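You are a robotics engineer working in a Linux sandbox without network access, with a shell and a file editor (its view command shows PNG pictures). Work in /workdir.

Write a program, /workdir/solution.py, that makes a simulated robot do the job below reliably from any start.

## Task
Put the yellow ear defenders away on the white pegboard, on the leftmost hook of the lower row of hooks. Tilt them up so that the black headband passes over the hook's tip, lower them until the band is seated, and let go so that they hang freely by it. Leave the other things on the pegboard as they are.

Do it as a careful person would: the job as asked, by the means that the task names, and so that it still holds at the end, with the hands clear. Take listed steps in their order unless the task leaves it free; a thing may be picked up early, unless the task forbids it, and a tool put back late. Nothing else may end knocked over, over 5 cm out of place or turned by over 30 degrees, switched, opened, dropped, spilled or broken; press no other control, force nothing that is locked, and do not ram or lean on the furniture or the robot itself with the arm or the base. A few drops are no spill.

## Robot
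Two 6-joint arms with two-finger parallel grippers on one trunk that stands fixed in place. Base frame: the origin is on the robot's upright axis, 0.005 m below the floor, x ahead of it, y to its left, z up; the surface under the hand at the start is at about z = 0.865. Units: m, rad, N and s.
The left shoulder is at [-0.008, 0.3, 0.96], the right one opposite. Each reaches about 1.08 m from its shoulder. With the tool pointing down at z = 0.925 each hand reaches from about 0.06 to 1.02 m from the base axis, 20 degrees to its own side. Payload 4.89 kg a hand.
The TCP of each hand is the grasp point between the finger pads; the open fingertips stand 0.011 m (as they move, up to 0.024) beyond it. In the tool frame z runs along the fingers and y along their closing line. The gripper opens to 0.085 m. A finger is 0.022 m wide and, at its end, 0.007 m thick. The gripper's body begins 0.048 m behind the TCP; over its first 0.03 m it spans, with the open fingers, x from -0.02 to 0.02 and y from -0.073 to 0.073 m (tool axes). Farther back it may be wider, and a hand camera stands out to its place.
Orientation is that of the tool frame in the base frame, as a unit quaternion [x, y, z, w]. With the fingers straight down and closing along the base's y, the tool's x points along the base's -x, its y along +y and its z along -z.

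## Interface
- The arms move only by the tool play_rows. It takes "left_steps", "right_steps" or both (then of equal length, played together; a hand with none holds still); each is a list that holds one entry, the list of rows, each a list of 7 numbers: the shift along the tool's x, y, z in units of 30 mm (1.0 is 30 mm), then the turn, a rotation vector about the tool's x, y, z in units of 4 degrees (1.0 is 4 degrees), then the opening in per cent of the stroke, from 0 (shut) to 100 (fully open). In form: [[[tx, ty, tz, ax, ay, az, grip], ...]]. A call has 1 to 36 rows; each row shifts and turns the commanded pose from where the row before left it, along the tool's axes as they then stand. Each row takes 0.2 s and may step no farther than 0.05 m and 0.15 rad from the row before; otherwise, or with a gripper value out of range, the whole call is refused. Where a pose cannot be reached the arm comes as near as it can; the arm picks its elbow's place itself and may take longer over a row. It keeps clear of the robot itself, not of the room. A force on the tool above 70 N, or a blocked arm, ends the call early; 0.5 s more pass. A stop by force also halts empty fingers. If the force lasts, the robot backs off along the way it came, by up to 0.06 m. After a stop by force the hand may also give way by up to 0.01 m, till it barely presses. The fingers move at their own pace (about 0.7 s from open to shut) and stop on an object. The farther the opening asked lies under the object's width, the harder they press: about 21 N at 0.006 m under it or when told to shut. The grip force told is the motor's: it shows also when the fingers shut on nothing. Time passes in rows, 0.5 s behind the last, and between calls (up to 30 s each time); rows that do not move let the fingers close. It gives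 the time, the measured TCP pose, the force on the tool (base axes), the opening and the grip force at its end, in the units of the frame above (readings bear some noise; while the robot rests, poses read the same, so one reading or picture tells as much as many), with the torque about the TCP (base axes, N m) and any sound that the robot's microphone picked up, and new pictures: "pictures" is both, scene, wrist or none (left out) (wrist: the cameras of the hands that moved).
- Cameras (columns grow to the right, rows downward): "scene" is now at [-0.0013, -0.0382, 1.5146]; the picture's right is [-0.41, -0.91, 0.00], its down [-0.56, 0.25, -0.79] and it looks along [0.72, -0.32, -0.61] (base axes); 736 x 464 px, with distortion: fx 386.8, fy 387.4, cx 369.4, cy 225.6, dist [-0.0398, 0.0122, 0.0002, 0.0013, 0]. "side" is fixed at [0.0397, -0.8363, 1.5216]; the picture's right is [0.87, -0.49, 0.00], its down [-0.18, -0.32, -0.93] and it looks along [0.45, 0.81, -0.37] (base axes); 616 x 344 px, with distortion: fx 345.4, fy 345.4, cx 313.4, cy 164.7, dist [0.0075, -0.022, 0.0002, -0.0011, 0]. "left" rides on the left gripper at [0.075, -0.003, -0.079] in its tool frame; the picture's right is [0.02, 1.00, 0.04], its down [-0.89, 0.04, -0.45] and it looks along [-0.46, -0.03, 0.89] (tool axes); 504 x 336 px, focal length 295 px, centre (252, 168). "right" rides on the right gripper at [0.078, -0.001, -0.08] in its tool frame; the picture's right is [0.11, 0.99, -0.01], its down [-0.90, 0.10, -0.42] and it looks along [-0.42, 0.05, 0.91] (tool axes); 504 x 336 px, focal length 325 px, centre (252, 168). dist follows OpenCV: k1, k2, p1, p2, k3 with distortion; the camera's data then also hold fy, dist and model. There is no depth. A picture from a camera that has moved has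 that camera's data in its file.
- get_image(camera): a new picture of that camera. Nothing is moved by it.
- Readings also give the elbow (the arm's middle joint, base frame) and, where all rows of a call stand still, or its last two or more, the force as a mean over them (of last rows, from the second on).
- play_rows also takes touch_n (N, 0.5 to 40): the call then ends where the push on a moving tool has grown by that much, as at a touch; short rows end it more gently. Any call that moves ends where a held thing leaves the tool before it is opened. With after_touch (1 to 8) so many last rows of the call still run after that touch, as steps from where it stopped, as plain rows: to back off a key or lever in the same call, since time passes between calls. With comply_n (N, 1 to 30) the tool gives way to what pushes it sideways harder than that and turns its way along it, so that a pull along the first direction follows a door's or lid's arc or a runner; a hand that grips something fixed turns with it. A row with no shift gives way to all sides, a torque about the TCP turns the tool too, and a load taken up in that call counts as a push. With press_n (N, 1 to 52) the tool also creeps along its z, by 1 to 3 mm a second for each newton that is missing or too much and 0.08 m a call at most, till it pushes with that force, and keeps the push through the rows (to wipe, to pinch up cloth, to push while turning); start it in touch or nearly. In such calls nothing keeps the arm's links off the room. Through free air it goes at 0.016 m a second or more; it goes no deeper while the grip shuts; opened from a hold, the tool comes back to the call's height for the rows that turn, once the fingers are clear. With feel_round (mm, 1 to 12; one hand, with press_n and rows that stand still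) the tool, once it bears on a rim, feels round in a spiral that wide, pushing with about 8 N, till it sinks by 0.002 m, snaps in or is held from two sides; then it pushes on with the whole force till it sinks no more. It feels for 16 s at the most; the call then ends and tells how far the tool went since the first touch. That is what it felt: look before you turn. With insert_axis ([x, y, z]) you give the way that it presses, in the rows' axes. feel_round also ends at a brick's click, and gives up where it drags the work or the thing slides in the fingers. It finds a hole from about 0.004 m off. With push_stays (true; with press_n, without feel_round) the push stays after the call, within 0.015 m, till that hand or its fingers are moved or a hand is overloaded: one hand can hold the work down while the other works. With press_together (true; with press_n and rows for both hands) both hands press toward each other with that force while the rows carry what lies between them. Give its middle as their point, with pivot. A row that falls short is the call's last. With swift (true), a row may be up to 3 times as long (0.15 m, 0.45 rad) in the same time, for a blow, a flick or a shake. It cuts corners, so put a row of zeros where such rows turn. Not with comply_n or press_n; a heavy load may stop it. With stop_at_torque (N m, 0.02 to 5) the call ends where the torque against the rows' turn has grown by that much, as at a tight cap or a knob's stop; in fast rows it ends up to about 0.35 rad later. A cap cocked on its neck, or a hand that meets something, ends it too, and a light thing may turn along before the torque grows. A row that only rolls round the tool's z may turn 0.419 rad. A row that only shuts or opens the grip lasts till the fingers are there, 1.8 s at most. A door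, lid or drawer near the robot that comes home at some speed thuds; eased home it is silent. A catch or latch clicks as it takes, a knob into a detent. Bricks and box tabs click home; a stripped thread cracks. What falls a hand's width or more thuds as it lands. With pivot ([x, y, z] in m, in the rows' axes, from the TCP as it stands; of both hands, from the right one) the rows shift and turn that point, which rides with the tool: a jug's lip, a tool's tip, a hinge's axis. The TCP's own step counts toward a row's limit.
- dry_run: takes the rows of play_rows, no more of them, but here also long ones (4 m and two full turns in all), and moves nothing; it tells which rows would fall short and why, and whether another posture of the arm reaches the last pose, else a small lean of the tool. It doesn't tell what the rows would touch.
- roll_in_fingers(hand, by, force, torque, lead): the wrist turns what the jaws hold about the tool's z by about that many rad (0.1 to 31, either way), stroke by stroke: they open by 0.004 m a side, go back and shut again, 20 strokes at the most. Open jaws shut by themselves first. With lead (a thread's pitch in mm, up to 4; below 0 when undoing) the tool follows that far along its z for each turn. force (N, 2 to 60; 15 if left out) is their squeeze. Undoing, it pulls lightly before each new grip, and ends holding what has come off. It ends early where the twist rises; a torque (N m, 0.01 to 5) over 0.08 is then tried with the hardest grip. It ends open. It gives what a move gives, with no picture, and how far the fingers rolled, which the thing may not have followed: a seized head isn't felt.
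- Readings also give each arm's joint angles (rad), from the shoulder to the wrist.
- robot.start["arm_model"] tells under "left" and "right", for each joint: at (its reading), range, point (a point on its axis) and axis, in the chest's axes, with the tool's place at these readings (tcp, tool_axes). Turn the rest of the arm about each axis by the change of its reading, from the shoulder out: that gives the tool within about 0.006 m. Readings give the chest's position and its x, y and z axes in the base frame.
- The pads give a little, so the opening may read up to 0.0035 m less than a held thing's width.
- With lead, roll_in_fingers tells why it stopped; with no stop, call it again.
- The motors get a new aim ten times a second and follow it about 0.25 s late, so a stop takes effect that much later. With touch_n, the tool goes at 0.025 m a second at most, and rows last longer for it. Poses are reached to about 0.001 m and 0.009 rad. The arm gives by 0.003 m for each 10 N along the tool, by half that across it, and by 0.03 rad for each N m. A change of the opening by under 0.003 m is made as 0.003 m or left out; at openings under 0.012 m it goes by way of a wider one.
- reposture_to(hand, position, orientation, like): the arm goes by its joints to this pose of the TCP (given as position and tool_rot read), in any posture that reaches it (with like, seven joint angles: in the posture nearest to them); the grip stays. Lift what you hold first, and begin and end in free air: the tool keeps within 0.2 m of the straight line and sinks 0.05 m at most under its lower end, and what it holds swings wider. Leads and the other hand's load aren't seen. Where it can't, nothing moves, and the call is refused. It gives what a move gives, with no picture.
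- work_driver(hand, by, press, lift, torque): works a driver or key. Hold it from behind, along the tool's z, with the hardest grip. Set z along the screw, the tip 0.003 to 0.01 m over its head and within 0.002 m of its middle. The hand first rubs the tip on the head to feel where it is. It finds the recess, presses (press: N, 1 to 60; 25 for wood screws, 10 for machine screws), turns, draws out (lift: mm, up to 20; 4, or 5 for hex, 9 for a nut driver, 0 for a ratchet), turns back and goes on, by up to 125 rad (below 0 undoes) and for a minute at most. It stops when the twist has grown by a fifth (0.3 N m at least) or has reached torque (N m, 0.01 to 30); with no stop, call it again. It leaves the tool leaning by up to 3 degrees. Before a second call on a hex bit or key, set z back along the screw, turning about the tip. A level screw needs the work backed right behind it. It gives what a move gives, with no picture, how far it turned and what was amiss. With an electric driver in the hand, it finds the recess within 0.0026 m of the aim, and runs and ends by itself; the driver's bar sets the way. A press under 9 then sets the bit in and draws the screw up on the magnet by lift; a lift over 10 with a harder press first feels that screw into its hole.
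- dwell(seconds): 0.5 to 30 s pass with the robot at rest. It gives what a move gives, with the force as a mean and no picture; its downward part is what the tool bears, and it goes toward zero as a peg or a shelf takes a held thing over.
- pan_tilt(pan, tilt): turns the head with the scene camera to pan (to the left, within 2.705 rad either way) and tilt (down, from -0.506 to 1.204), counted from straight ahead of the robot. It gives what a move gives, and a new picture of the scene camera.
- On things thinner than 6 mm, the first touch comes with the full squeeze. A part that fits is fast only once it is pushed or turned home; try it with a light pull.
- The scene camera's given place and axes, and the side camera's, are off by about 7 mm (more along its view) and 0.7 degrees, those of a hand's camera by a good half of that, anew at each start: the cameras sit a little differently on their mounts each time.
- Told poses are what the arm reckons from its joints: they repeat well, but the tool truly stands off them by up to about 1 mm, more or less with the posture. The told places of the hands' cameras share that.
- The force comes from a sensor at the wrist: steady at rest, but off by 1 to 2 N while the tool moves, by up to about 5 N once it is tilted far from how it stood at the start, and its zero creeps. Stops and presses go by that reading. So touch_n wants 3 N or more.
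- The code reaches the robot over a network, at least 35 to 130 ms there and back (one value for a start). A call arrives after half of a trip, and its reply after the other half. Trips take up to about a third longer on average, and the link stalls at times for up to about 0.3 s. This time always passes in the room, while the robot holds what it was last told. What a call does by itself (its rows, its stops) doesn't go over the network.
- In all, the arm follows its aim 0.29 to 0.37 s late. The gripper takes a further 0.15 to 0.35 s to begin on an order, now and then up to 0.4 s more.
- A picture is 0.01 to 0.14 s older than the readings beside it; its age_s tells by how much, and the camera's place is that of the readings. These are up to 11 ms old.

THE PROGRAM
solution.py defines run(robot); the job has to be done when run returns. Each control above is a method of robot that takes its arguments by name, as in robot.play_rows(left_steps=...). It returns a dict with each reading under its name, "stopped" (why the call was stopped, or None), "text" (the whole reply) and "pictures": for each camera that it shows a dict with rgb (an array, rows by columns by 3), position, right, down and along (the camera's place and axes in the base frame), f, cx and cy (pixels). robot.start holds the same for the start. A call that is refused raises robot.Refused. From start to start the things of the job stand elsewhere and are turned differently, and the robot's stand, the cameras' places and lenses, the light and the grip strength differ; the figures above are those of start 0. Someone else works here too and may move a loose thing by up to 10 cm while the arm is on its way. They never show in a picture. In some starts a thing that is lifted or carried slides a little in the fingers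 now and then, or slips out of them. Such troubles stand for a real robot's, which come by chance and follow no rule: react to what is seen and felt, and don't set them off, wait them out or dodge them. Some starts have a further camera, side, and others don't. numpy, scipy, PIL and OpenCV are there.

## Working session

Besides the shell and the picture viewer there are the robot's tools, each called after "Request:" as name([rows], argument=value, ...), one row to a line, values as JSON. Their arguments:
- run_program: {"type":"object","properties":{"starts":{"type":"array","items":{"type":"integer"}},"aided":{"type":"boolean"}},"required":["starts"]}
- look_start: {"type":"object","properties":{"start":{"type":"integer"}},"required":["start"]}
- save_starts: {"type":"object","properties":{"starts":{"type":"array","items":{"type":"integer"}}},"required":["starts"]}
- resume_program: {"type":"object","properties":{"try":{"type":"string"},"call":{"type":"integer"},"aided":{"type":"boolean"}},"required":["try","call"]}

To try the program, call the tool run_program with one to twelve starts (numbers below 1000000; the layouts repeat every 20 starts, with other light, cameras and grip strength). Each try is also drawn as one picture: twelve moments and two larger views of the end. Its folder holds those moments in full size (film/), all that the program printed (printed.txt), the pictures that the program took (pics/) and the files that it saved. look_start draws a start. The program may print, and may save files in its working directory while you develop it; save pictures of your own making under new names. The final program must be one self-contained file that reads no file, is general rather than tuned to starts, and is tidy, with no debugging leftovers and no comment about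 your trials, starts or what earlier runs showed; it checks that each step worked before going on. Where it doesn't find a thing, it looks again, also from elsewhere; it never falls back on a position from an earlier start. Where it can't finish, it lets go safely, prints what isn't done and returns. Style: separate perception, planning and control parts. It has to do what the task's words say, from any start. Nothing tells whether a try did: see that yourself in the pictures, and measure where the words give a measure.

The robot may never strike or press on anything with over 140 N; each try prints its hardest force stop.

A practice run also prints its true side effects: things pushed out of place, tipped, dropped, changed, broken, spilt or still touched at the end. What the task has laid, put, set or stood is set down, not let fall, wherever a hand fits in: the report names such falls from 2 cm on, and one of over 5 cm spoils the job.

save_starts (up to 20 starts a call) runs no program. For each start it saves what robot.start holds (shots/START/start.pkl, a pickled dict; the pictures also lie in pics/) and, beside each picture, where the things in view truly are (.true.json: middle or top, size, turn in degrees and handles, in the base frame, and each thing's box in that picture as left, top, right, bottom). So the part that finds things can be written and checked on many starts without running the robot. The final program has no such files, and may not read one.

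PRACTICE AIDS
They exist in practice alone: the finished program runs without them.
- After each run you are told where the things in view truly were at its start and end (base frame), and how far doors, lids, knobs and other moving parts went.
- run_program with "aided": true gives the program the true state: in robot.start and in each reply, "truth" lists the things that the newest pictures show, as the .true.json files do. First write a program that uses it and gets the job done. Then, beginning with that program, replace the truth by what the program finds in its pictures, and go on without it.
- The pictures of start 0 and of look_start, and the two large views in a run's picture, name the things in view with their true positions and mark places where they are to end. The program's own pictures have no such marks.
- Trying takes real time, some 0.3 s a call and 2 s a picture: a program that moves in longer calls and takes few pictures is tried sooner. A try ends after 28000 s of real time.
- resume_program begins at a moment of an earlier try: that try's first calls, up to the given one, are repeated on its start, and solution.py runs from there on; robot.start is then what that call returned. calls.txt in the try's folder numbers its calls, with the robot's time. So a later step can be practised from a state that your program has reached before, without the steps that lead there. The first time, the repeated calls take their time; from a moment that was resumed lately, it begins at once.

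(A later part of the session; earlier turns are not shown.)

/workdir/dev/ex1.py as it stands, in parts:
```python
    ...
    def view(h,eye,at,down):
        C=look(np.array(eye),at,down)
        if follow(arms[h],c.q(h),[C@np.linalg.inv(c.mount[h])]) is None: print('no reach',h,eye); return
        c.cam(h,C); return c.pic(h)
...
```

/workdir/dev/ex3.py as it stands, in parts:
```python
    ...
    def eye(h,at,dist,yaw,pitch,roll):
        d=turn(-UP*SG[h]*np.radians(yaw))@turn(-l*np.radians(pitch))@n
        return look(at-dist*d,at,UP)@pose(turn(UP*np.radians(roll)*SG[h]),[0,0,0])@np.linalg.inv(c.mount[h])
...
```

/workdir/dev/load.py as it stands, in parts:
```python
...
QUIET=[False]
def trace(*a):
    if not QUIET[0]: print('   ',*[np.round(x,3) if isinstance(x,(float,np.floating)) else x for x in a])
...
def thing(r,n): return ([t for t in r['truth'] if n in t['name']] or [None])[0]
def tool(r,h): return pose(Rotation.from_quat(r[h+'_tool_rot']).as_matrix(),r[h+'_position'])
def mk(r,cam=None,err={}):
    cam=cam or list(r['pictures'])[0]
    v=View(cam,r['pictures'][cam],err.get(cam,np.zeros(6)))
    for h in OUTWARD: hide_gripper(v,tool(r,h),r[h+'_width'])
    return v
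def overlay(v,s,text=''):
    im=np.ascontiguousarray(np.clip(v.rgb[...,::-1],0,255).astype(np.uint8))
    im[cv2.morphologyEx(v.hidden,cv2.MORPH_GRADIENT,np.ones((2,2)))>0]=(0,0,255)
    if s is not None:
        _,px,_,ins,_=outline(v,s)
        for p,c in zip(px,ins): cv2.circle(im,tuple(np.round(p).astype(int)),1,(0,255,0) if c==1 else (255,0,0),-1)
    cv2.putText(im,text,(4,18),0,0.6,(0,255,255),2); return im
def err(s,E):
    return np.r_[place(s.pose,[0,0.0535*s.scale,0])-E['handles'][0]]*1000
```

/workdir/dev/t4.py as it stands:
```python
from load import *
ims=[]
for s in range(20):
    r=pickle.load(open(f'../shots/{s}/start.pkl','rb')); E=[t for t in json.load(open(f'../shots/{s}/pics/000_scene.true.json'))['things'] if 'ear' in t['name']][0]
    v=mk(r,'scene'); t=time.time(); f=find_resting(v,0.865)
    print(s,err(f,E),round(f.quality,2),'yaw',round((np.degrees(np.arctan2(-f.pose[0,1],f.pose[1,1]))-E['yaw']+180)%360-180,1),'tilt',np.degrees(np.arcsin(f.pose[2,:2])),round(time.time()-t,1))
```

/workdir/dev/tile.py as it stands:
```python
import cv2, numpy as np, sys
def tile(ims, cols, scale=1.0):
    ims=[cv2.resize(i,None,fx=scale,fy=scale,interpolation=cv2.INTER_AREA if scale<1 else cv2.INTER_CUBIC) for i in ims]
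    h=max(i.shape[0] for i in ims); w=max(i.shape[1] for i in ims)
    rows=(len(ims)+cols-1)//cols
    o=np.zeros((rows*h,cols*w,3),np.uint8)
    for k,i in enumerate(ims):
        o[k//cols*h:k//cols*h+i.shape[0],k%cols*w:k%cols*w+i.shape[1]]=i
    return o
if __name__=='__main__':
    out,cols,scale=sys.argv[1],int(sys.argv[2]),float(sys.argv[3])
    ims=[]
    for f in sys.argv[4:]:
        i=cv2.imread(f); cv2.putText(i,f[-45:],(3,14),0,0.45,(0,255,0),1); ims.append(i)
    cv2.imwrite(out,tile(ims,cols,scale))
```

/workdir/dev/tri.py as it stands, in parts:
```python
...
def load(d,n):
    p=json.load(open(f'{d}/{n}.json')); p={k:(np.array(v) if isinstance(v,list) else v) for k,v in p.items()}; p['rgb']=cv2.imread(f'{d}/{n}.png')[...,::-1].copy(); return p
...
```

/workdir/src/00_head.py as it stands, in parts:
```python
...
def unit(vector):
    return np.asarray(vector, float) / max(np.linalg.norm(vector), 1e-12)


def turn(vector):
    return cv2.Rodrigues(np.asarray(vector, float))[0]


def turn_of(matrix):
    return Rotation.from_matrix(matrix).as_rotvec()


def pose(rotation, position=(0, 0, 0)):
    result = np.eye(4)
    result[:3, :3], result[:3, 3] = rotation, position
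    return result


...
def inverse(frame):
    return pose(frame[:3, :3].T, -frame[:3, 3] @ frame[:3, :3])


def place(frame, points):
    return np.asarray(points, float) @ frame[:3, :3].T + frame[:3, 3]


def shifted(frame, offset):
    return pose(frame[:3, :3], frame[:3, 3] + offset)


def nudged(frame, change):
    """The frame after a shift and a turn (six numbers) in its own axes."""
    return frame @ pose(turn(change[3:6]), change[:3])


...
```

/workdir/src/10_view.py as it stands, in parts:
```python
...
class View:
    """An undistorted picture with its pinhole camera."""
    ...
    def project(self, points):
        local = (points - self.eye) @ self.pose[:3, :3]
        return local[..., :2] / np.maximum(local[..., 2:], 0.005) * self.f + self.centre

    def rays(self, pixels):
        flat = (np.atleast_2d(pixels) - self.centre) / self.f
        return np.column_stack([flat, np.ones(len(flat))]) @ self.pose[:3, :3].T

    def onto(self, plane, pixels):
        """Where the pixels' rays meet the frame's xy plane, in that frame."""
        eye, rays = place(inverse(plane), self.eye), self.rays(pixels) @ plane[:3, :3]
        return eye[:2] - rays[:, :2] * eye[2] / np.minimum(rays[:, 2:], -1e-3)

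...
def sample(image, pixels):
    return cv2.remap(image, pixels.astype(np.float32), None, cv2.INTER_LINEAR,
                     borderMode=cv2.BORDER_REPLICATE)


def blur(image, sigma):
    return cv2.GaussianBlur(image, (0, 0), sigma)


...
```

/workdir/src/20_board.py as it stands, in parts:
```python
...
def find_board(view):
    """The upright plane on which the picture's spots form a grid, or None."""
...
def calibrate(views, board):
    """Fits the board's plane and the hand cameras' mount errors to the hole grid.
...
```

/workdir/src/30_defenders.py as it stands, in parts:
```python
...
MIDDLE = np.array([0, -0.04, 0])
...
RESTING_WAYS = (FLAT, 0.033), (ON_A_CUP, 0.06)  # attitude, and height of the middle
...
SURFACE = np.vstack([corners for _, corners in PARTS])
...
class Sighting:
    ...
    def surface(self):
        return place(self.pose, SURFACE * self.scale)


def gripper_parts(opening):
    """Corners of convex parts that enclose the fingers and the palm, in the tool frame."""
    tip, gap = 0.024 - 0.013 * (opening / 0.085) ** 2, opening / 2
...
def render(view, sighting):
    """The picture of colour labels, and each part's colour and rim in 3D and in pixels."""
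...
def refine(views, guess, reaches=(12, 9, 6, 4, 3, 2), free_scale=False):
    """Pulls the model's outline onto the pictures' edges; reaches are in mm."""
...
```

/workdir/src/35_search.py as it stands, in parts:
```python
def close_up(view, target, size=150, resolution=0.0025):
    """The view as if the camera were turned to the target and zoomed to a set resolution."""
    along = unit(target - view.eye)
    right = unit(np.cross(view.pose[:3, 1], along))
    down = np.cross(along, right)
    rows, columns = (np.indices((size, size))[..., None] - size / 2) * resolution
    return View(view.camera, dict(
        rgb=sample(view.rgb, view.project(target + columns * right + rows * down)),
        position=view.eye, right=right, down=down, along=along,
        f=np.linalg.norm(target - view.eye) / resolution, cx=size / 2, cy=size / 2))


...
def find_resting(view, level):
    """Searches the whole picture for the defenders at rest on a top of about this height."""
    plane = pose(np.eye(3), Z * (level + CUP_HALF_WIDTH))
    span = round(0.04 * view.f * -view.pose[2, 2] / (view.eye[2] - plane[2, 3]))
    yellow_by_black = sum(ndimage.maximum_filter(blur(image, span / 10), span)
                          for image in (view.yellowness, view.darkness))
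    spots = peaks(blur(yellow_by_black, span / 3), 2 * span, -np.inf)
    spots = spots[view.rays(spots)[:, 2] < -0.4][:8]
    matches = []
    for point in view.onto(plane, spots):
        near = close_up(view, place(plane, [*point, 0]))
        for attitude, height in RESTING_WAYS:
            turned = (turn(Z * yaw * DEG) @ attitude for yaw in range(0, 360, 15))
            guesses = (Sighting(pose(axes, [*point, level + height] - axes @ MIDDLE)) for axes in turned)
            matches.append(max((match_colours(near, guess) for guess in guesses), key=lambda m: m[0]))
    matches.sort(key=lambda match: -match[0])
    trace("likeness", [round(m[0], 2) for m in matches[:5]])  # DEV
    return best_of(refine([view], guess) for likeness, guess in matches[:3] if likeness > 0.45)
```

```bash
cd /workdir && python - <<'EOF'
s=open('/workdir/src/35_search.py').read()
a=s.index("    span = round(0.04"); b=s.index("    matches = []")
s=s[:a]+"""    step = view.f / 4
    spots = np.mgrid[step / 2:view.size[0]:step, step / 2:view.size[1]:step].reshape(2, -1).T
    spots = spots[view.rays(spots)[:, 2] < -0.5]
"""+s[b:]
s=s.replace("resolution=0.0025","resolution=0.003")
open('/workdir/src/35_search.py','w').write(s)
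EOF
cat >> dev/t4.py <<'EOF'
for s in (1,2,3,5,6,7):
    L=pickle.load(open(f'../runs/005_start{s}/log.pkl','rb'))
    for k in ('bench','hover0','pre0','dropped'):
        if k not in L: continue
        v=mk(L[k]); E=thing(L[k],'ear'); t=time.time(); f=find_resting(v,0.865)
        print(s,k,err(f,E),round(f.quality,2),'yaw',round((np.degrees(np.arctan2(-f.pose[0,1],f.pose[1,1]))-E['yaw']+180)%360-180,1),'tilt',np.degrees(np.arcsin(f.pose[2,:2])),round(time.time()-t,1))
EOF
cd dev && python t4.py | paste - - | cut -c1-150
```

```text
    likeness [0.75, 0.74, 0.56, 0.55, 0.55]	0 [8.17 5.42 7.91] 0.97 yaw -0.8 tilt [ 0.85 -9.25] 1.6
    likeness [0.7, 0.69, 0.69, 0.6, 0.59]	1 [ -7.82 -15.75   7.67] 0.99 yaw 0.0 tilt [-0.34 -9.2 ] 2.3
    likeness [0.72, 0.69, 0.57, 0.56, 0.56]	2 [-8.65 -3.28  1.85] 1.0 yaw -0.7 tilt [ -0.36 -10.15] 2.6
    likeness [0.75, 0.72, 0.64, 0.61, 0.61]	3 [-0.91  7.49 -6.09] 0.98 yaw 1.6 tilt [ -0.25 -10.36] 2.4
    likeness [0.74, 0.65, 0.59, 0.58, 0.58]	4 [ 4.81  8.   -7.73] 0.99 yaw -1.2 tilt [ 0.24 -9.52] 1.8
    likeness [0.62, 0.59, 0.56, 0.56, 0.55]	5 [ 8.5  -4.36  8.63] 0.98 yaw 0.0 tilt [ 0.55 -8.86] 2.1
    likeness [0.6, 0.58, 0.57, 0.57, 0.55]	6 [528.83  96.93  17.24] 0.3 yaw -127.3 tilt [ 5.31 -1.42] 2.6
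    likeness [0.71, 0.6, 0.6, 0.58, 0.55]	7 [ 4.02 -2.06  8.78] 0.96 yaw 1.2 tilt [ 0.76 -9.65] 1.6
    likeness [0.72, 0.68, 0.61, 0.59, 0.57]	8 [-18.59   3.57   7.71] 0.98 yaw -0.3 tilt [-0.55 -8.35] 1.6
    likeness [0.6, 0.58, 0.56, 0.55, 0.55]	9 [ 328.22 -410.65    7.97] 0.32 yaw 90.9 tilt [17.87 -8.15] 1.8
    likeness [0.66, 0.63, 0.62, 0.6, 0.58]	10 [ 4.26  9.61 -6.55] 0.94 yaw 0.4 tilt [ 2.92 -7.72] 2.1
    likeness [0.71, 0.65, 0.64, 0.61, 0.61]	11 [-8.23  3.85  2.55] 0.97 yaw 1.0 tilt [  0.09 -10.5 ] 1.6
    likeness [0.72, 0.69, 0.65, 0.6, 0.58]	12 [-10.71   1.02  -5.6 ] 0.97 yaw 0.3 tilt [ 0.63 -9.54] 1.6
    likeness [0.72, 0.6, 0.58, 0.57, 0.57]	13 [-6.83 -2.61  5.83] 0.99 yaw -0.9 tilt [-1.14 -8.9 ] 1.4
    likeness [0.71, 0.7, 0.67, 0.63, 0.61]	14 [-4.67 -2.74 -4.54] 0.99 yaw -0.0 tilt [-0.24 -9.55] 1.7
    likeness [0.72, 0.7, 0.64, 0.59, 0.58]	15 [-2.96 -4.12 -2.54] 0.99 yaw 0.6 tilt [-0.28 -9.5 ] 1.7
    likeness [0.71, 0.66, 0.64, 0.64, 0.62]	16 [10.88 -6.48  7.84] 0.99 yaw -0.2 tilt [-0.91 -9.76] 1.6
    likeness [0.77, 0.71, 0.7, 0.62, 0.58]	17 [-0.18 -5.87  2.54] 0.99 yaw -0.8 tilt [ 0.49 -9.85] 1.6
    likeness [0.66, 0.64, 0.58, 0.57, 0.56]	18 [-193.85  266.13   61.12] 0.11 yaw 37.8 tilt [-84.77   4.95] 2.4
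    likeness [0.74, 0.64, 0.59, 0.58, 0.58]	19 [-1.86 11.97  2.71] 0.99 yaw 1.5 tilt [ -0.23 -10.64] 2.1
    likeness [0.69, 0.64, 0.59, 0.59, 0.59]	1 bench [ -9.25 -13.79   7.65] 0.99 yaw 0.3 tilt [-0.26 -9.42] 3.1
    likeness [0.63, 0.63, 0.63, 0.62, 0.61]	1 hover0 [ 2.4  -2.29  7.42] 0.94 yaw 0.2 tilt [  0.82 -10.06] 2.0
    likeness [0.62, 0.61, 0.61, 0.6, 0.58]	1 pre0 [ 2.04 -2.35  6.35] 0.91 yaw 0.5 tilt [  0.46 -10.38] 2.2
    likeness [0.71, 0.68, 0.62, 0.59, 0.58]	2 bench [-7.78 -3.5   4.18] 1.0 yaw -1.0 tilt [ 0.02 -9.2 ] 3.4
    likeness [0.71, 0.69, 0.68, 0.67, 0.62]	2 hover0 [ 4.15 -2.6  -3.91] 0.87 yaw -0.6 tilt [ -0.04 -10.15] 1.9
    likeness [0.65, 0.63, 0.63, 0.62, 0.61]	2 pre0 [ 3.72 -2.33 -5.54] 0.85 yaw -0.8 tilt [  0.12 -10.74] 1.9
    likeness [0.72, 0.68, 0.66, 0.63, 0.59]	2 dropped [-9.86 -3.51  6.65] 1.0 yaw -0.4 tilt [ 0.61 -9.25] 3.3
    likeness [0.72, 0.62, 0.61, 0.59, 0.59]	3 bench [-2.78 10.03 -5.94] 0.99 yaw 1.7 tilt [ -0.05 -10.38] 2.4
    likeness [0.69, 0.69, 0.62, 0.62, 0.59]	3 hover0 [-4.12  1.35 10.16] 0.95 yaw -0.3 tilt [ 1.15 -9.93] 2.4
    likeness [0.65, 0.63, 0.63, 0.62, 0.62]	3 pre0 [-3.5   0.52  8.52] 0.88 yaw -1.0 tilt [  0.45 -11.02] 2.4
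    likeness [0.58, 0.57, 0.56, 0.55, 0.55]	5 bench [ 8.3  -5.22  8.09] 0.99 yaw 0.0 tilt [ 0.72 -9.  ] 2.1
    likeness [0.62, 0.62, 0.61, 0.61, 0.61]	5 hover0 [-256.13   50.22   51.71] 0.17 yaw 171.0 tilt [-78.99  -8.76] 2.3
    likeness [0.6, 0.6, 0.59, 0.58, 0.58]	5 pre0 [ 2.29 -5.68  4.09] 0.93 yaw 0.3 tilt [ 0.32 -9.83] 2.5
    likeness [0.58, 0.58, 0.57, 0.57, 0.57]	6 bench [-87.94 259.51  50.74] 0.3 yaw -64.9 tilt [-80.14  -6.4 ] 2.6
    likeness [0.64, 0.62, 0.61, 0.6, 0.6]	6 hover0 [-121.49  262.5    34.44] 0.33 yaw -93.2 tilt [-80.68  -1.11] 2.3
    likeness [0.62, 0.6, 0.59, 0.58, 0.58]	6 pre0 [-20.93  66.49  36.48] 0.18 yaw -1.5 tilt [-69.81 -18.34] 2.3
    likeness [0.67, 0.65, 0.63, 0.58, 0.56]	7 bench [ 7.02 -0.14  9.05] 0.98 yaw 1.0 tilt [ 0.9  -9.96] 2.0
    likeness [0.72, 0.68, 0.67, 0.62, 0.6]	7 hover0 [-0.79 -7.68  2.21] 0.86 yaw 0.0 tilt [ -0.22 -13.5 ] 2.2
    likeness [0.66, 0.65, 0.64, 0.63, 0.62]	7 pre0 [-2.33 -5.79  8.94] 0.84 yaw -0.1 tilt [  0.64 -10.64] 2.3
```

```bash
cd /workdir && cat > src/35_search.py <<'EOF'
def close_up(view, target, size=150, resolution=0.003):
    """The view as if the camera were turned to the target and zoomed to a set resolution."""
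    along = unit(target - view.eye)
    right = unit(np.cross(view.pose[:3, 1], along))
    down = np.cross(along, right)
    rows, columns = (np.indices((size, size))[..., None] - size / 2) * resolution
    return View(view.camera, dict(
        rgb=sample(view.rgb, view.project(target + columns * right + rows * down)),
        position=view.eye, right=right, down=down, along=along,
        f=np.linalg.norm(target - view.eye) / resolution, cx=size / 2, cy=size / 2))


def edge_field(darkness, yellowness, faint):
    """Both images' gradients, evened out to unit length unless they are faint."""
    gradients = (np.dstack(np.gradient(blur(np.float32(image), 1))) for image in (darkness, yellowness))
    return np.dstack([g / np.sqrt((g ** 2).sum(axis=2, keepdims=True) + faint ** 2) for g in gradients])


def match_shapes(view, guesses):
    """Slides each guess level across the picture; returns the best likeness and its sighting."""
    edges = edge_field(view.darkness, view.yellowness, 0.25)

    def match(guess):
        labels = render(view, guess)[0]
        x, y, width, height = cv2.boundingRect(cv2.dilate(labels, np.ones((5, 5))))
        patch = labels[y:y + height, x:x + width]
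        pattern = edge_field(patch == BLACK, patch == YELLOW, 0.25)
        _, best, _, corner = cv2.minMaxLoc(cv2.matchTemplate(edges, pattern, cv2.TM_CCORR))
        offset = view.onto(pose(np.eye(3), guess.middle), view.project(guess.middle) + corner - [x, y])
        return best / (pattern ** 2).sum(), Sighting(shifted(guess.pose, [*offset[0], 0]))

    return max(map(match, guesses), key=lambda found: found[0])


def best_of(sightings):
    return max(sightings, key=lambda sighting: sighting.quality, default=Sighting(np.eye(4)))


def find_resting(view, level):
    """Searches the whole picture for the defenders at rest on a top of about this height."""
    plane = pose(np.eye(3), Z * (level + CUP_HALF_WIDTH))
    step = view.f / 4
    spots = np.mgrid[step / 2:view.size[0]:step, step / 2:view.size[1]:step].reshape(2, -1).T
    points = view.onto(plane, spots[view.rays(spots)[:, 2] < -0.5])
    guesses = []
    for attitude, height in RESTING_WAYS:
        turned = [turn(Z * yaw * DEG) @ attitude for yaw in range(0, 360, 12)]
        matches = [match_shapes(close_up(view, middle),
                                [Sighting(pose(axes, middle - axes @ MIDDLE)) for axes in turned])
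                   for middle in np.insert(points, 2, level + height, axis=1)]
        matches.sort(key=lambda found: -found[0])
        trace("likeness", [round(float(m[0]), 2) for m in matches[:5]])  # DEV
        guesses += [guess for _, guess in matches[:3]]
    return best_of(refine([view], guess) for guess in guesses)


EOF
cd dev && python t4.py | paste - - - | sed 's/likeness//g' | cut -c1-190
```

```text
     [1.25, 1.24, 0.54, 0.51, 0.51]	     [0.68, 0.64, 0.59, 0.56, 0.56]	0 [8.24 5.37 7.85] 0.98 yaw -0.8 tilt [ 0.83 -9.2 ] 5.7
     [1.21, 1.1, 1.03, 0.69, 0.49]	     [0.59, 0.57, 0.56, 0.55, 0.54]	1 [ -7.63 -15.83   7.24] 0.99 yaw 0.2 tilt [-0.42 -9.64] 8.7
     [1.09, 1.06, 0.74, 0.74, 0.68]	     [0.69, 0.68, 0.64, 0.61, 0.6]	2 [-8.78 -3.32  1.92] 1.0 yaw -0.7 tilt [ -0.48 -10.19] 9.8
     [1.24, 1.08, 0.78, 0.73, 0.58]	     [0.63, 0.61, 0.56, 0.55, 0.55]	3 [-1.17  7.45 -5.66] 0.98 yaw 1.6 tilt [ -0.13 -10.36] 8.6
     [1.17, 0.81, 0.75, 0.66, 0.6]	     [0.65, 0.58, 0.58, 0.57, 0.55]	4 [ 5.06  8.   -8.07] 0.99 yaw -1.2 tilt [ 0.31 -9.55] 6.3
     [1.15, 0.98, 0.77, 0.63, 0.58]	     [0.62, 0.58, 0.57, 0.57, 0.56]	5 [ 8.43 -4.33  8.82] 0.98 yaw 0.0 tilt [ 0.63 -8.9 ] 7.3
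     [1.05, 0.97, 0.73, 0.56, 0.53]	     [0.7, 0.55, 0.55, 0.53, 0.53]	6 [ 7.98 14.67  2.94] 0.92 yaw 0.9 tilt [-1.02 -9.32] 8.9
     [1.14, 0.71, 0.57, 0.5, 0.49]	     [0.68, 0.67, 0.59, 0.58, 0.58]	7 [ 3.67 -1.89  9.44] 0.97 yaw 1.1 tilt [ 0.68 -9.57] 5.3
     [1.24, 1.18, 0.65, 0.64, 0.59]	     [0.65, 0.62, 0.57, 0.53, 0.51]	8 [-18.42   3.61   7.37] 0.99 yaw -0.3 tilt [-0.56 -8.29] 5.3
     [1.0, 0.88, 0.75, 0.68, 0.57]	     [0.71, 0.67, 0.56, 0.55, 0.52]	9 [-2.13 -2.28 -1.24] 0.98 yaw 1.3 tilt [ 0.36 -9.74] 6.3
     [1.06, 1.06, 0.83, 0.81, 0.47]	     [0.58, 0.56, 0.56, 0.55, 0.55]	10 [ 3.75 10.12 -5.34] 0.95 yaw -0.3 tilt [-0.04 -7.66] 7.5
     [0.98, 0.94, 0.76, 0.67, 0.53]	     [0.63, 0.62, 0.57, 0.52, 0.5]	11 [-7.97  3.81  2.09] 0.97 yaw 1.0 tilt [  0.09 -10.43] 5.5
     [1.18, 1.05, 0.92, 0.7, 0.66]	     [0.69, 0.65, 0.57, 0.55, 0.53]	12 [-10.73   1.03  -5.45] 0.98 yaw 0.3 tilt [ 0.58 -9.47] 5.6
     [1.24, 0.71, 0.71, 0.68, 0.63]	     [0.69, 0.61, 0.61, 0.56, 0.48]	13 [-6.66 -2.7   5.54] 0.99 yaw -0.9 tilt [-0.99 -8.97] 4.8
     [1.1, 1.09, 0.8, 0.79, 0.68]	     [0.64, 0.59, 0.59, 0.58, 0.55]	14 [-4.74 -2.66 -4.33] 0.99 yaw -0.0 tilt [-0.28 -9.47] 5.4
     [1.24, 1.07, 0.92, 0.81, 0.59]	     [0.67, 0.61, 0.53, 0.51, 0.51]	15 [-3.33 -3.93 -2.03] 1.0 yaw 0.5 tilt [-0.42 -9.53] 5.5
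     [1.03, 0.96, 0.84, 0.72, 0.69]	     [0.58, 0.54, 0.53, 0.53, 0.53]	16 [10.95 -6.5   7.67] 0.99 yaw -0.3 tilt [-0.96 -9.57] 5.5
     [1.24, 0.92, 0.88, 0.53, 0.48]	     [0.66, 0.56, 0.54, 0.54, 0.53]	17 [-0.13 -5.83  2.42] 0.99 yaw -0.8 tilt [ 0.41 -9.84] 5.6
     [1.05, 0.83, 0.77, 0.72, 0.63]	     [0.73, 0.71, 0.67, 0.64, 0.64]	18 [-2.18 11.   -7.98] 0.98 yaw 1.3 tilt [ 0.67 -7.18] 8.2
     [1.24, 0.83, 0.79, 0.63, 0.55]	     [0.61, 0.6, 0.57, 0.56, 0.55]	19 [-3.19 11.81  4.59] 0.99 yaw 1.1 tilt [  0.09 -10.13] 6.8
     [1.19, 0.93, 0.83, 0.53, 0.53]	     [0.66, 0.61, 0.59, 0.59, 0.56]	1 bench [ -8.96 -13.9    7.33] 0.99 yaw 0.2 tilt [-0.37 -9.31] 10.4
     [1.07, 1.01, 0.88, 0.87, 0.85]	     [0.75, 0.7, 0.7, 0.67, 0.66]	1 hover0 [ 2.44 -2.25  7.45] 0.94 yaw 0.2 tilt [  0.83 -10.14] 6.7
     [0.9, 0.89, 0.83, 0.71, 0.68]	     [0.64, 0.62, 0.62, 0.62, 0.6]	1 pre0 [ 2.1  -2.37  6.32] 0.9 yaw 0.6 tilt [  0.46 -10.39] 6.8
     [1.11, 1.01, 0.86, 0.75, 0.55]	     [0.73, 0.68, 0.56, 0.56, 0.55]	2 bench [-8.12 -3.41  4.79] 1.0 yaw -1.2 tilt [-0.15 -8.88] 11.5
     [1.0, 0.98, 0.89, 0.87, 0.78]	     [0.6, 0.6, 0.6, 0.56, 0.55]	2 hover0 [ 4.18 -2.58 -3.85] 0.87 yaw -0.6 tilt [ -0.02 -10.11] 6.4
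     [0.91, 0.89, 0.82, 0.79, 0.76]	     [0.57, 0.56, 0.54, 0.54, 0.53]	2 pre0 [ 3.7  -2.33 -5.56] 0.85 yaw -0.8 tilt [  0.11 -10.72] 6.6
     [1.19, 1.13, 0.79, 0.73, 0.56]	     [0.68, 0.58, 0.57, 0.56, 0.56]	2 dropped [-10.46  -3.46   7.29] 1.0 yaw -0.6 tilt [ 0.9  -8.99] 11.8
     [1.23, 0.8, 0.78, 0.78, 0.58]	     [0.65, 0.58, 0.56, 0.53, 0.52]	3 bench [-2.83  9.96 -5.68] 1.0 yaw 1.7 tilt [  0.05 -10.23] 8.1
     [1.2, 1.18, 0.87, 0.82, 0.81]	     [0.63, 0.63, 0.62, 0.61, 0.61]	3 hover0 [-4.22  1.31 10.16] 0.94 yaw -0.3 tilt [ 1.09 -9.95] 7.9
     [0.89, 0.87, 0.77, 0.73, 0.67]	     [0.66, 0.63, 0.61, 0.61, 0.6]	3 pre0 [-3.5   0.53  8.49] 0.88 yaw -1.0 tilt [  0.44 -11.05] 7.8
     [1.15, 0.89, 0.73, 0.69, 0.68]	     [0.66, 0.66, 0.62, 0.54, 0.53]	5 bench [ 8.32 -5.23  7.86] 0.98 yaw 0.1 tilt [ 0.74 -9.03] 7.3
     [1.04, 0.95, 0.93, 0.86, 0.82]	     [0.68, 0.66, 0.63, 0.63, 0.62]	5 hover0 [ 2.36 -5.61  5.43] 0.94 yaw 0.4 tilt [-0.6  -9.31] 7.7
     [0.84, 0.82, 0.8, 0.8, 0.77]	     [0.67, 0.63, 0.63, 0.58, 0.58]	5 pre0 [ 2.28 -5.65  4.07] 0.93 yaw 0.3 tilt [ 0.35 -9.83] 7.7
     [0.98, 0.91, 0.82, 0.75, 0.57]	     [0.72, 0.66, 0.66, 0.62, 0.6]	6 bench [ 8.77 10.17  6.4 ] 0.95 yaw 1.5 tilt [-0.23 -8.76] 8.8
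     [0.89, 0.83, 0.8, 0.79, 0.75]	     [0.7, 0.63, 0.62, 0.61, 0.6]	6 hover0 [-2.02  1.65  1.63] 0.88 yaw -0.0 tilt [-0.12 -9.8 ] 8.0
     [0.91, 0.9, 0.78, 0.72, 0.71]	     [0.64, 0.61, 0.6, 0.59, 0.58]	6 pre0 [-1.83  1.31 -0.34] 0.9 yaw 0.0 tilt [  0.05 -10.5 ] 8.0
     [1.0, 0.9, 0.89, 0.86, 0.71]	     [0.68, 0.66, 0.63, 0.57, 0.55]	7 bench [6.65 0.08 9.65] 0.98 yaw 1.0 tilt [ 0.96 -9.94] 7.1
     [1.09, 1.04, 0.99, 0.92, 0.91]	     [0.62, 0.61, 0.59, 0.59, 0.59]	7 hover0 [-0.88 -7.69  2.72] 0.85 yaw 0.1 tilt [ -0.22 -13.33] 7.7
     [0.97, 0.96, 0.89, 0.83, 0.78]	     [0.58, 0.57, 0.55, 0.55, 0.54]	7 pre0 [-2.39 -5.8   8.95] 0.85 yaw -0.1 tilt [  0.62 -10.63] 7.8
```

```bash
cd /workdir && python - <<'EOF'
s=open('/workdir/src/35_search.py').read()
a=s.index("    guesses = []\n    for attitude")
s=s[:a]+'''    points = points[np.linalg.norm(points, axis=1) < 1.1]
    for attitude, height in RESTING_WAYS:
        turned = [turn(Z * yaw * DEG) @ attitude for yaw in range(0, 360, 12)]
        matches = [match_shapes(close_up(view, middle),
                                [Sighting(pose(axes, middle - axes @ MIDDLE)) for axes in turned])
                   for middle in np.insert(points, 2, level + height, axis=1)]
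        matches.sort(key=lambda found: -found[0])
        sighting = best_of(refine([view], guess) for _, guess in matches[:4])
        if sighting:
            return sighting
    return None


def find_swung(views, last, pivot):
    """Finds the defenders where they were, or else swung about the pivot frame's y axis."""
    again = refine(views, last)
    if again.quality > 0.8:
        return again
    swings = (nudged(pivot, [0, 0, 0, 0, angle * DEG, 0]) @ inverse(pivot) for angle in range(-99, 100, 9))
    return best_of([again, *(refine(views, last.moved(swing)) for swing in swings)])


'''
s=s.replace('''    return max(sightings, key=lambda sighting: sighting.quality, default=Sighting(np.eye(4)))
''','''    """The best of the sightings that the pictures bear out, or None."""
    return max((s for s in sightings if s.quality > 0.6), key=lambda s: s.quality, default=None)
''')
open('/workdir/src/35_search.py','w').write(s)
s=open('/workdir/src/30_defenders.py').read()
s=s.replace('''        return place(self.pose, SURFACE * self.scale)
''','''        return place(self.pose, SURFACE * self.scale)

    def moved(self, frame):
        return Sighting(frame @ self.pose, self.scale, self.quality)
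''')
open('/workdir/src/30_defenders.py','w').write(s)
EOF
cat > dev/t5.py <<'EOF'
from load import *
QUIET[0]=True
ims=[]
for s in (2,1,3,5,6,7):
    L=pickle.load(open(f'../runs/005_start{s}/log.pkl','rb'))
    b=find_board(mk(L['board']))
    views=[mk(L[f'survey_{h}{i}']) for h in OUTWARD for i in range(3)]
    b,e=calibrate(views,b)
    f=find_resting(mk(L['bench']),0.865)
    V=[mk(L[k],err=e) for k in ('hover0','pre0')]; h=V[0].camera
    f1=refine(V[:1],f); f2=refine(V[:1],f,(24,18,12,9,6,4,3,2)); f=refine(V,f2); print(s,'hover',round(f1.quality,2),round(f2.quality,2),round(f.quality,2),err(f,thing(L['pre0'],'ear')))
    held=f.moved(inverse(tool(L['at'],h)))
    for k in ('shut','lift','flat','up','front','in','down'):
        if k not in L: break
        T=tool(L[k],h); V=[mk(L[j],err=e) for j in (k,k+'_o') if j in L]; t=time.time()
        f=find_swung(V,held.moved(T),T)
        if f is None: print(k,'none'); continue
        D=inverse(held.pose)@inverse(T)@f.pose
        print('  ',k,round(f.quality,2),err(f,thing(L[k],'ear')),'change',turn_of(D[:3,:3])/DEG,round(time.time()-t,1)); held=f.moved(inverse(T))
        if s==2 or (s==7 and k in('up','front','in')): ims+=[overlay(v,f,f'{s} {k}') for v in V]
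cv2.imwrite('a.png',tile(ims,4,0.9))
EOF
cd dev && python t5.py
```

```text
2 hover 0.87 0.88 0.85 [1.46 0.84 3.53]
   shut 0.94 [1.6  0.62 2.88] change [ 0.   -0.23  1.07] 0.0
   lift 0.9 [1.3  0.74 3.79] change [29.01 -2.05  1.93] 0.6
1 hover 0.94 0.96 0.88 [-1.95  1.7   4.65]
   shut 0.88 [-2.68  0.73  2.55] change [-0.74  0.77 -0.59] 0.0
   lift 0.88 [-1.79  1.1   3.  ] change [0.02 0.03 0.07] 0.0
   flat 0.74 [-0.81 -2.25  2.96] change [ 0.01 -0.35 -0.17] 0.6
   up 0.69 [-1.86  5.44 -0.87] change [ 1.44 -1.69  3.36] 0.6
   front 0.85 [-1.55  2.64 -0.08] change [-0.79  1.43 -1.46] 0.0
   in 0.81 [-1.42  3.05  0.09] change [ 0.12  0.15 -0.07] 0.0
   down 0.85 [-1.46  2.39  0.15] change [ 0.05 -0.12  0.  ] 1.1
3 hover 0.92 0.93 0.87 [-0.24  2.35  4.58]
   shut 0.8 [2.55 4.73 1.46] change [-2.73 -2.56  2.54] 0.0
   lift 0.88 [0.97 2.57 2.15] change [ 1.84  1.16 -0.83] 0.0
   flat 0.87 [-1.85  2.64  2.39] change [ 0.19  0.52 -0.13] 0.0
   up 0.93 [-2.78  2.11 -3.02] change [ 0.13 -0.08 -0.11] 0.6
   front 0.81 [-1.53 -1.49 -2.51] change [ 0.88  0.87 -1.47] 0.0
   in 0.79 [-0.98 -3.87 -1.98] change [ 0.38  0.38 -0.94] 0.9
   down 0.81 [-1.06 -4.73 -2.53] change [ 0.23  0.37 -0.51] 1.0
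5 hover 0.95 0.95 0.92 [ 0.38  0.1  -0.64]
   shut 0.88 [ 0.48  0.95 -3.08] change [-1.12 -1.15  0.01] 0.6
   lift 0.91 [ 0.55  1.7  -2.8 ] change [0.26 0.37 0.29] 0.0
   flat 0.81 [ 1.52  1.94 -2.57] change [ 0.05 -0.08 -0.02] 0.0
   up 0.92 [3.24 2.39 1.46] change [ 3.86 -0.12  0.06] 0.0
   front 0.92 [2.39 1.92 0.52] change [ 0.38  0.41 -0.19] 0.0
   in 0.9 [2.11 2.13 1.07] change [-0.02 -0.07 -0.07] 0.0
   down 0.91 [1.95 1.85 0.71] change [-0.27  0.34 -0.04] 0.0
6 hover 0.89 0.89 0.9 [1.34 0.54 2.18]
   shut 0.87 [ 0.73 -0.38  0.97] change [-0.39  0.32  0.65] 0.0
   lift 0.91 [18.85 19.44  7.83] change [-35.58  -8.84   8.99] 0.6
flat none
   up 0.74 [ -4.93  10.94 -20.21] change [ 1.61  1.16 -1.69] 0.5
front none
in none
down none
7 hover 0.85 0.84 0.87 [-0.19  1.29 -1.05]
   shut 0.85 [ 0.5   1.27 -1.43] change [-0.05 -0.18  0.24] 0.0
   lift 0.86 [-0.28  1.19 -0.93] change [0.24 0.4  0.08] 0.0
   flat 0.8 [-0.05  0.34 -1.05] change [4.16 0.68 0.26] 0.6
   up 0.64 [ 3.29 -4.21  1.78] change [ 1.3  -1.18 -0.95] 0.5
   front 0.92 [ 0.62  0.45 -0.27] change [-1.47  0.87  0.7 ] 0.0
   in 0.89 [0.42 0.54 0.63] change [ 0.34  0.07 -0.2 ] 0.0
   down 0.89 [0.57 0.79 0.23] change [-0.33 -0.13  0.1 ] 0.0
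```

View /workdir/dev/a.png

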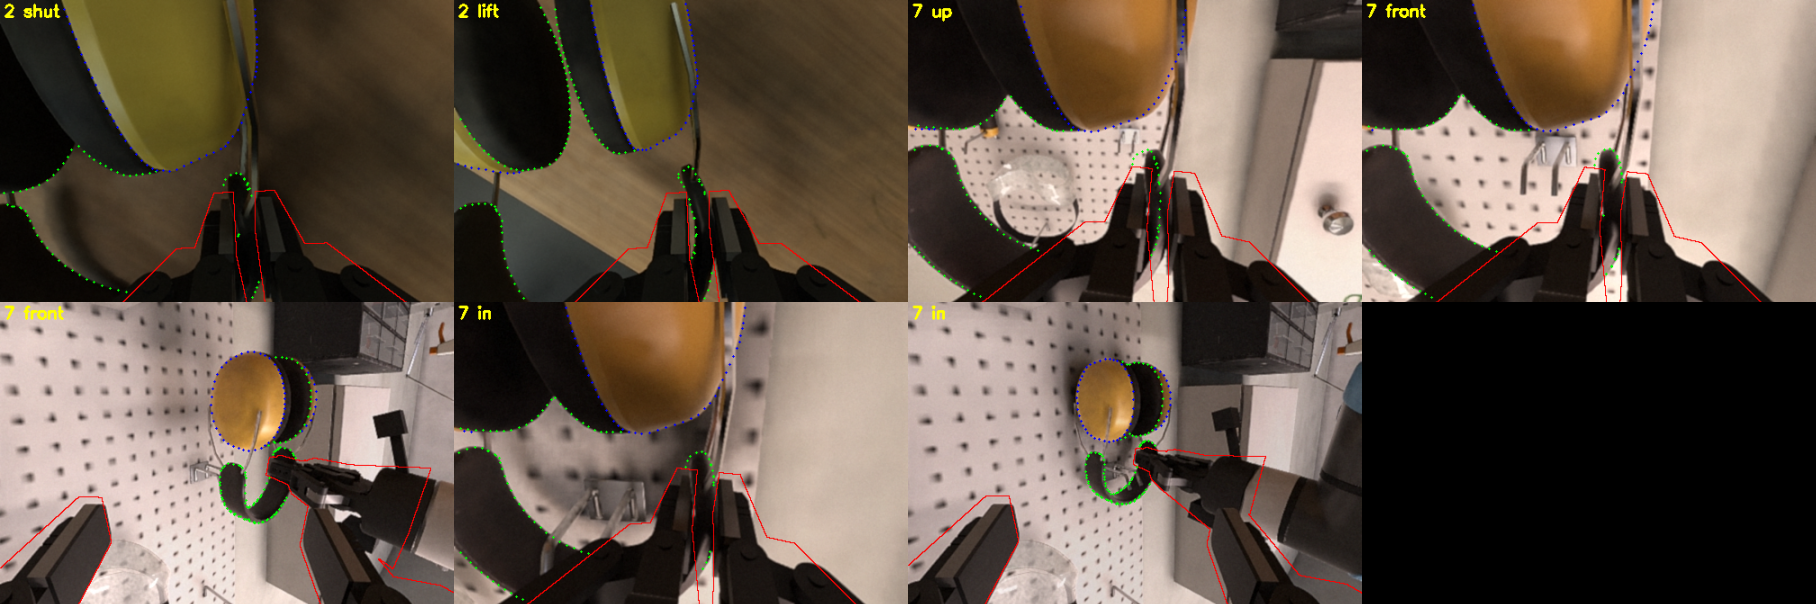

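```bash
cd /workdir && python - <<'EOF'
import pickle
r=pickle.load(open('shots/0/start.pkl','rb'))
m=r['arm_model']['left']
for k in m: print(k,m[k])
print([k for k in r])
for s in range(20):
    r=pickle.load(open(f'shots/{s}/start.pkl','rb')); print(s,r['left_position'],r['right_position'],list(r['pictures']))
EOF
grep -h STOP runs/00*/printed.txt | cut -c1-300; python - <<'EOF'
import pickle
L=pickle.load(open('/workdir/runs/005_start5/log.pkl','rb')); print(L['down']['stopped'])
EOF
```

```text
at [0.51103, 0.10088, 0.0, 0.75939, 0.85992, 1.57062, 0.51225]
range [[-2.96706, 2.96706], [-1.65806, 1.95477], [0.0, 0.0], [0.03491, 2.86234], [-1.15192, 4.76475], [-2.96706, 2.96706], [-3.05433, 3.05433]]
point [[0.06, 0.42, 0.0], [-0.0075, 0.2996, 0.0], [-0.0075, 0.2996, 0.0], [0.0939, 0.393, 0.4228], [0.3531, 0.2476, 0.6785], [0.291, 0.1369, 0.6785], [0.3782, 0.088, 0.5785]]
axis [[0.0, 0.0, -1.0], [0.4891, 0.8722, 0.0], [0.0, 0.0, 0.0], [0.4891, 0.8722, 0.0], [-0.4891, -0.8722, 0.0], [0.8722, -0.4891, -0.0004], [0.0004, 0.0, 1.0]]
slides [False, False, False, False, False, False, False]
tcp [0.3781, 0.088, 0.4364]
tool_axes [[-1.0, -0.0012, 0.0004], [-0.0012, 1.0, 0.0], [-0.0004, 0.0, -1.0]]
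['stopped', 'text', 'clock', 'left_position', 'left_tool_rot', 'left_contact_force', 'left_moment', 'left_width', 'left_grasp_force', 'left_joint angles', 'left_elbow', 'right_position', 'right_tool_rot', 'right_contact_force', 'right_moment', 'right_width', 'right_grasp_force', 'right_joint angles', 'right_elbow', 'chest position', 'chest axes', 'head pan, tilt', 'pictures', 'arm_model']
0 [0.3781, 0.0882, 1.3962] [0.3201, -0.2197, 1.3974] ['scene', 'right', 'left', 'side']
1 [0.3623, 0.139, 1.4105] [0.3556, -0.1541, 1.3902] ['scene', 'right', 'left', 'side']
2 [0.3454, 0.1769, 1.4017] [0.3665, -0.1255, 1.4011] ['scene', 'right', 'left', 'side']
3 [0.3268, 0.2105, 1.3971] [0.3655, -0.1298, 1.4193] ['scene', 'right', 'left', 'side']
4 [0.3467, 0.1743, 1.4195] [0.3764, -0.0942, 1.3966] ['scene', 'right', 'left', 'side']
5 [0.3259, 0.211, 1.3953] [0.382, -0.0687, 1.4276] ['scene', 'right', 'left', 'side']
6 [0.346, 0.1761, 1.387] [0.3798, -0.0798, 1.3867] ['scene', 'right', 'left', 'side']
7 [0.344, 0.1798, 1.4312] [0.3625, -0.1375, 1.4122] ['scene', 'right', 'left', 'side']
8 [0.3437, 0.1805, 1.437] [0.368, -0.1231, 1.3988] ['scene', 'right', 'left', 'side']
9 [0.3482, 0.1712, 1.3835] [0.3714, -0.1125, 1.4121] ['scene', 'right', 'left', 'side']
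10 [0.363, 0.1363, 1.3827] [0.3516, -0.1633, 1.3827] ['scene', 'right', 'left', 'side']
11 [0.3092, 0.2349, 1.4148] [0.3857, -0.0437, 1.3835] ['scene', 'right', 'left', 'side']
12 [0.3682, 0.1222, 1.384] [0.3624, -0.139, 1.3841] ['scene', 'right', 'left', 'side']
13 [0.3801, 0.0766, 1.3891] [0.3263, -0.2105, 1.4094] ['scene', 'right', 'left', 'side']
14 [0.3724, 0.1093, 1.3859] [0.3695, -0.2976, 1.386] ['scene', 'right', 'left', 'side']
15 [0.3734, 0.105, 1.3917] [0.3174, -0.2233, 1.4274] ['scene', 'right', 'left', 'side']
16 [0.3301, 0.203, 1.3829] [0.3772, -0.0906, 1.3824] ['scene', 'right', 'left', 'side']
17 [0.3527, 0.162, 1.4356] [0.3542, -0.1566, 1.3957] ['scene', 'right', 'left', 'side']
18 [0.3616, 0.1403, 1.3825] [0.3473, -0.1731, 1.4277] ['scene', 'right', 'left', 'side']
19 [0.3347, 0.1966, 1.3901] [0.3631, -0.1358, 1.3897] ['scene', 'right', 'left', 'side']
STOP stopped in row 7 (left hand): the held thing left the tool; the commanded pose is now the measured one
STOP stopped in row 11 (left hand): the force on the tool changed by as much as was asked; the commanded pose now lies on the row's line, as far along as t
stopped in row 11 (left hand): the force on the tool changed by as much as was asked; the commanded pose now lies on the row's line, as far along as the tool got
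```

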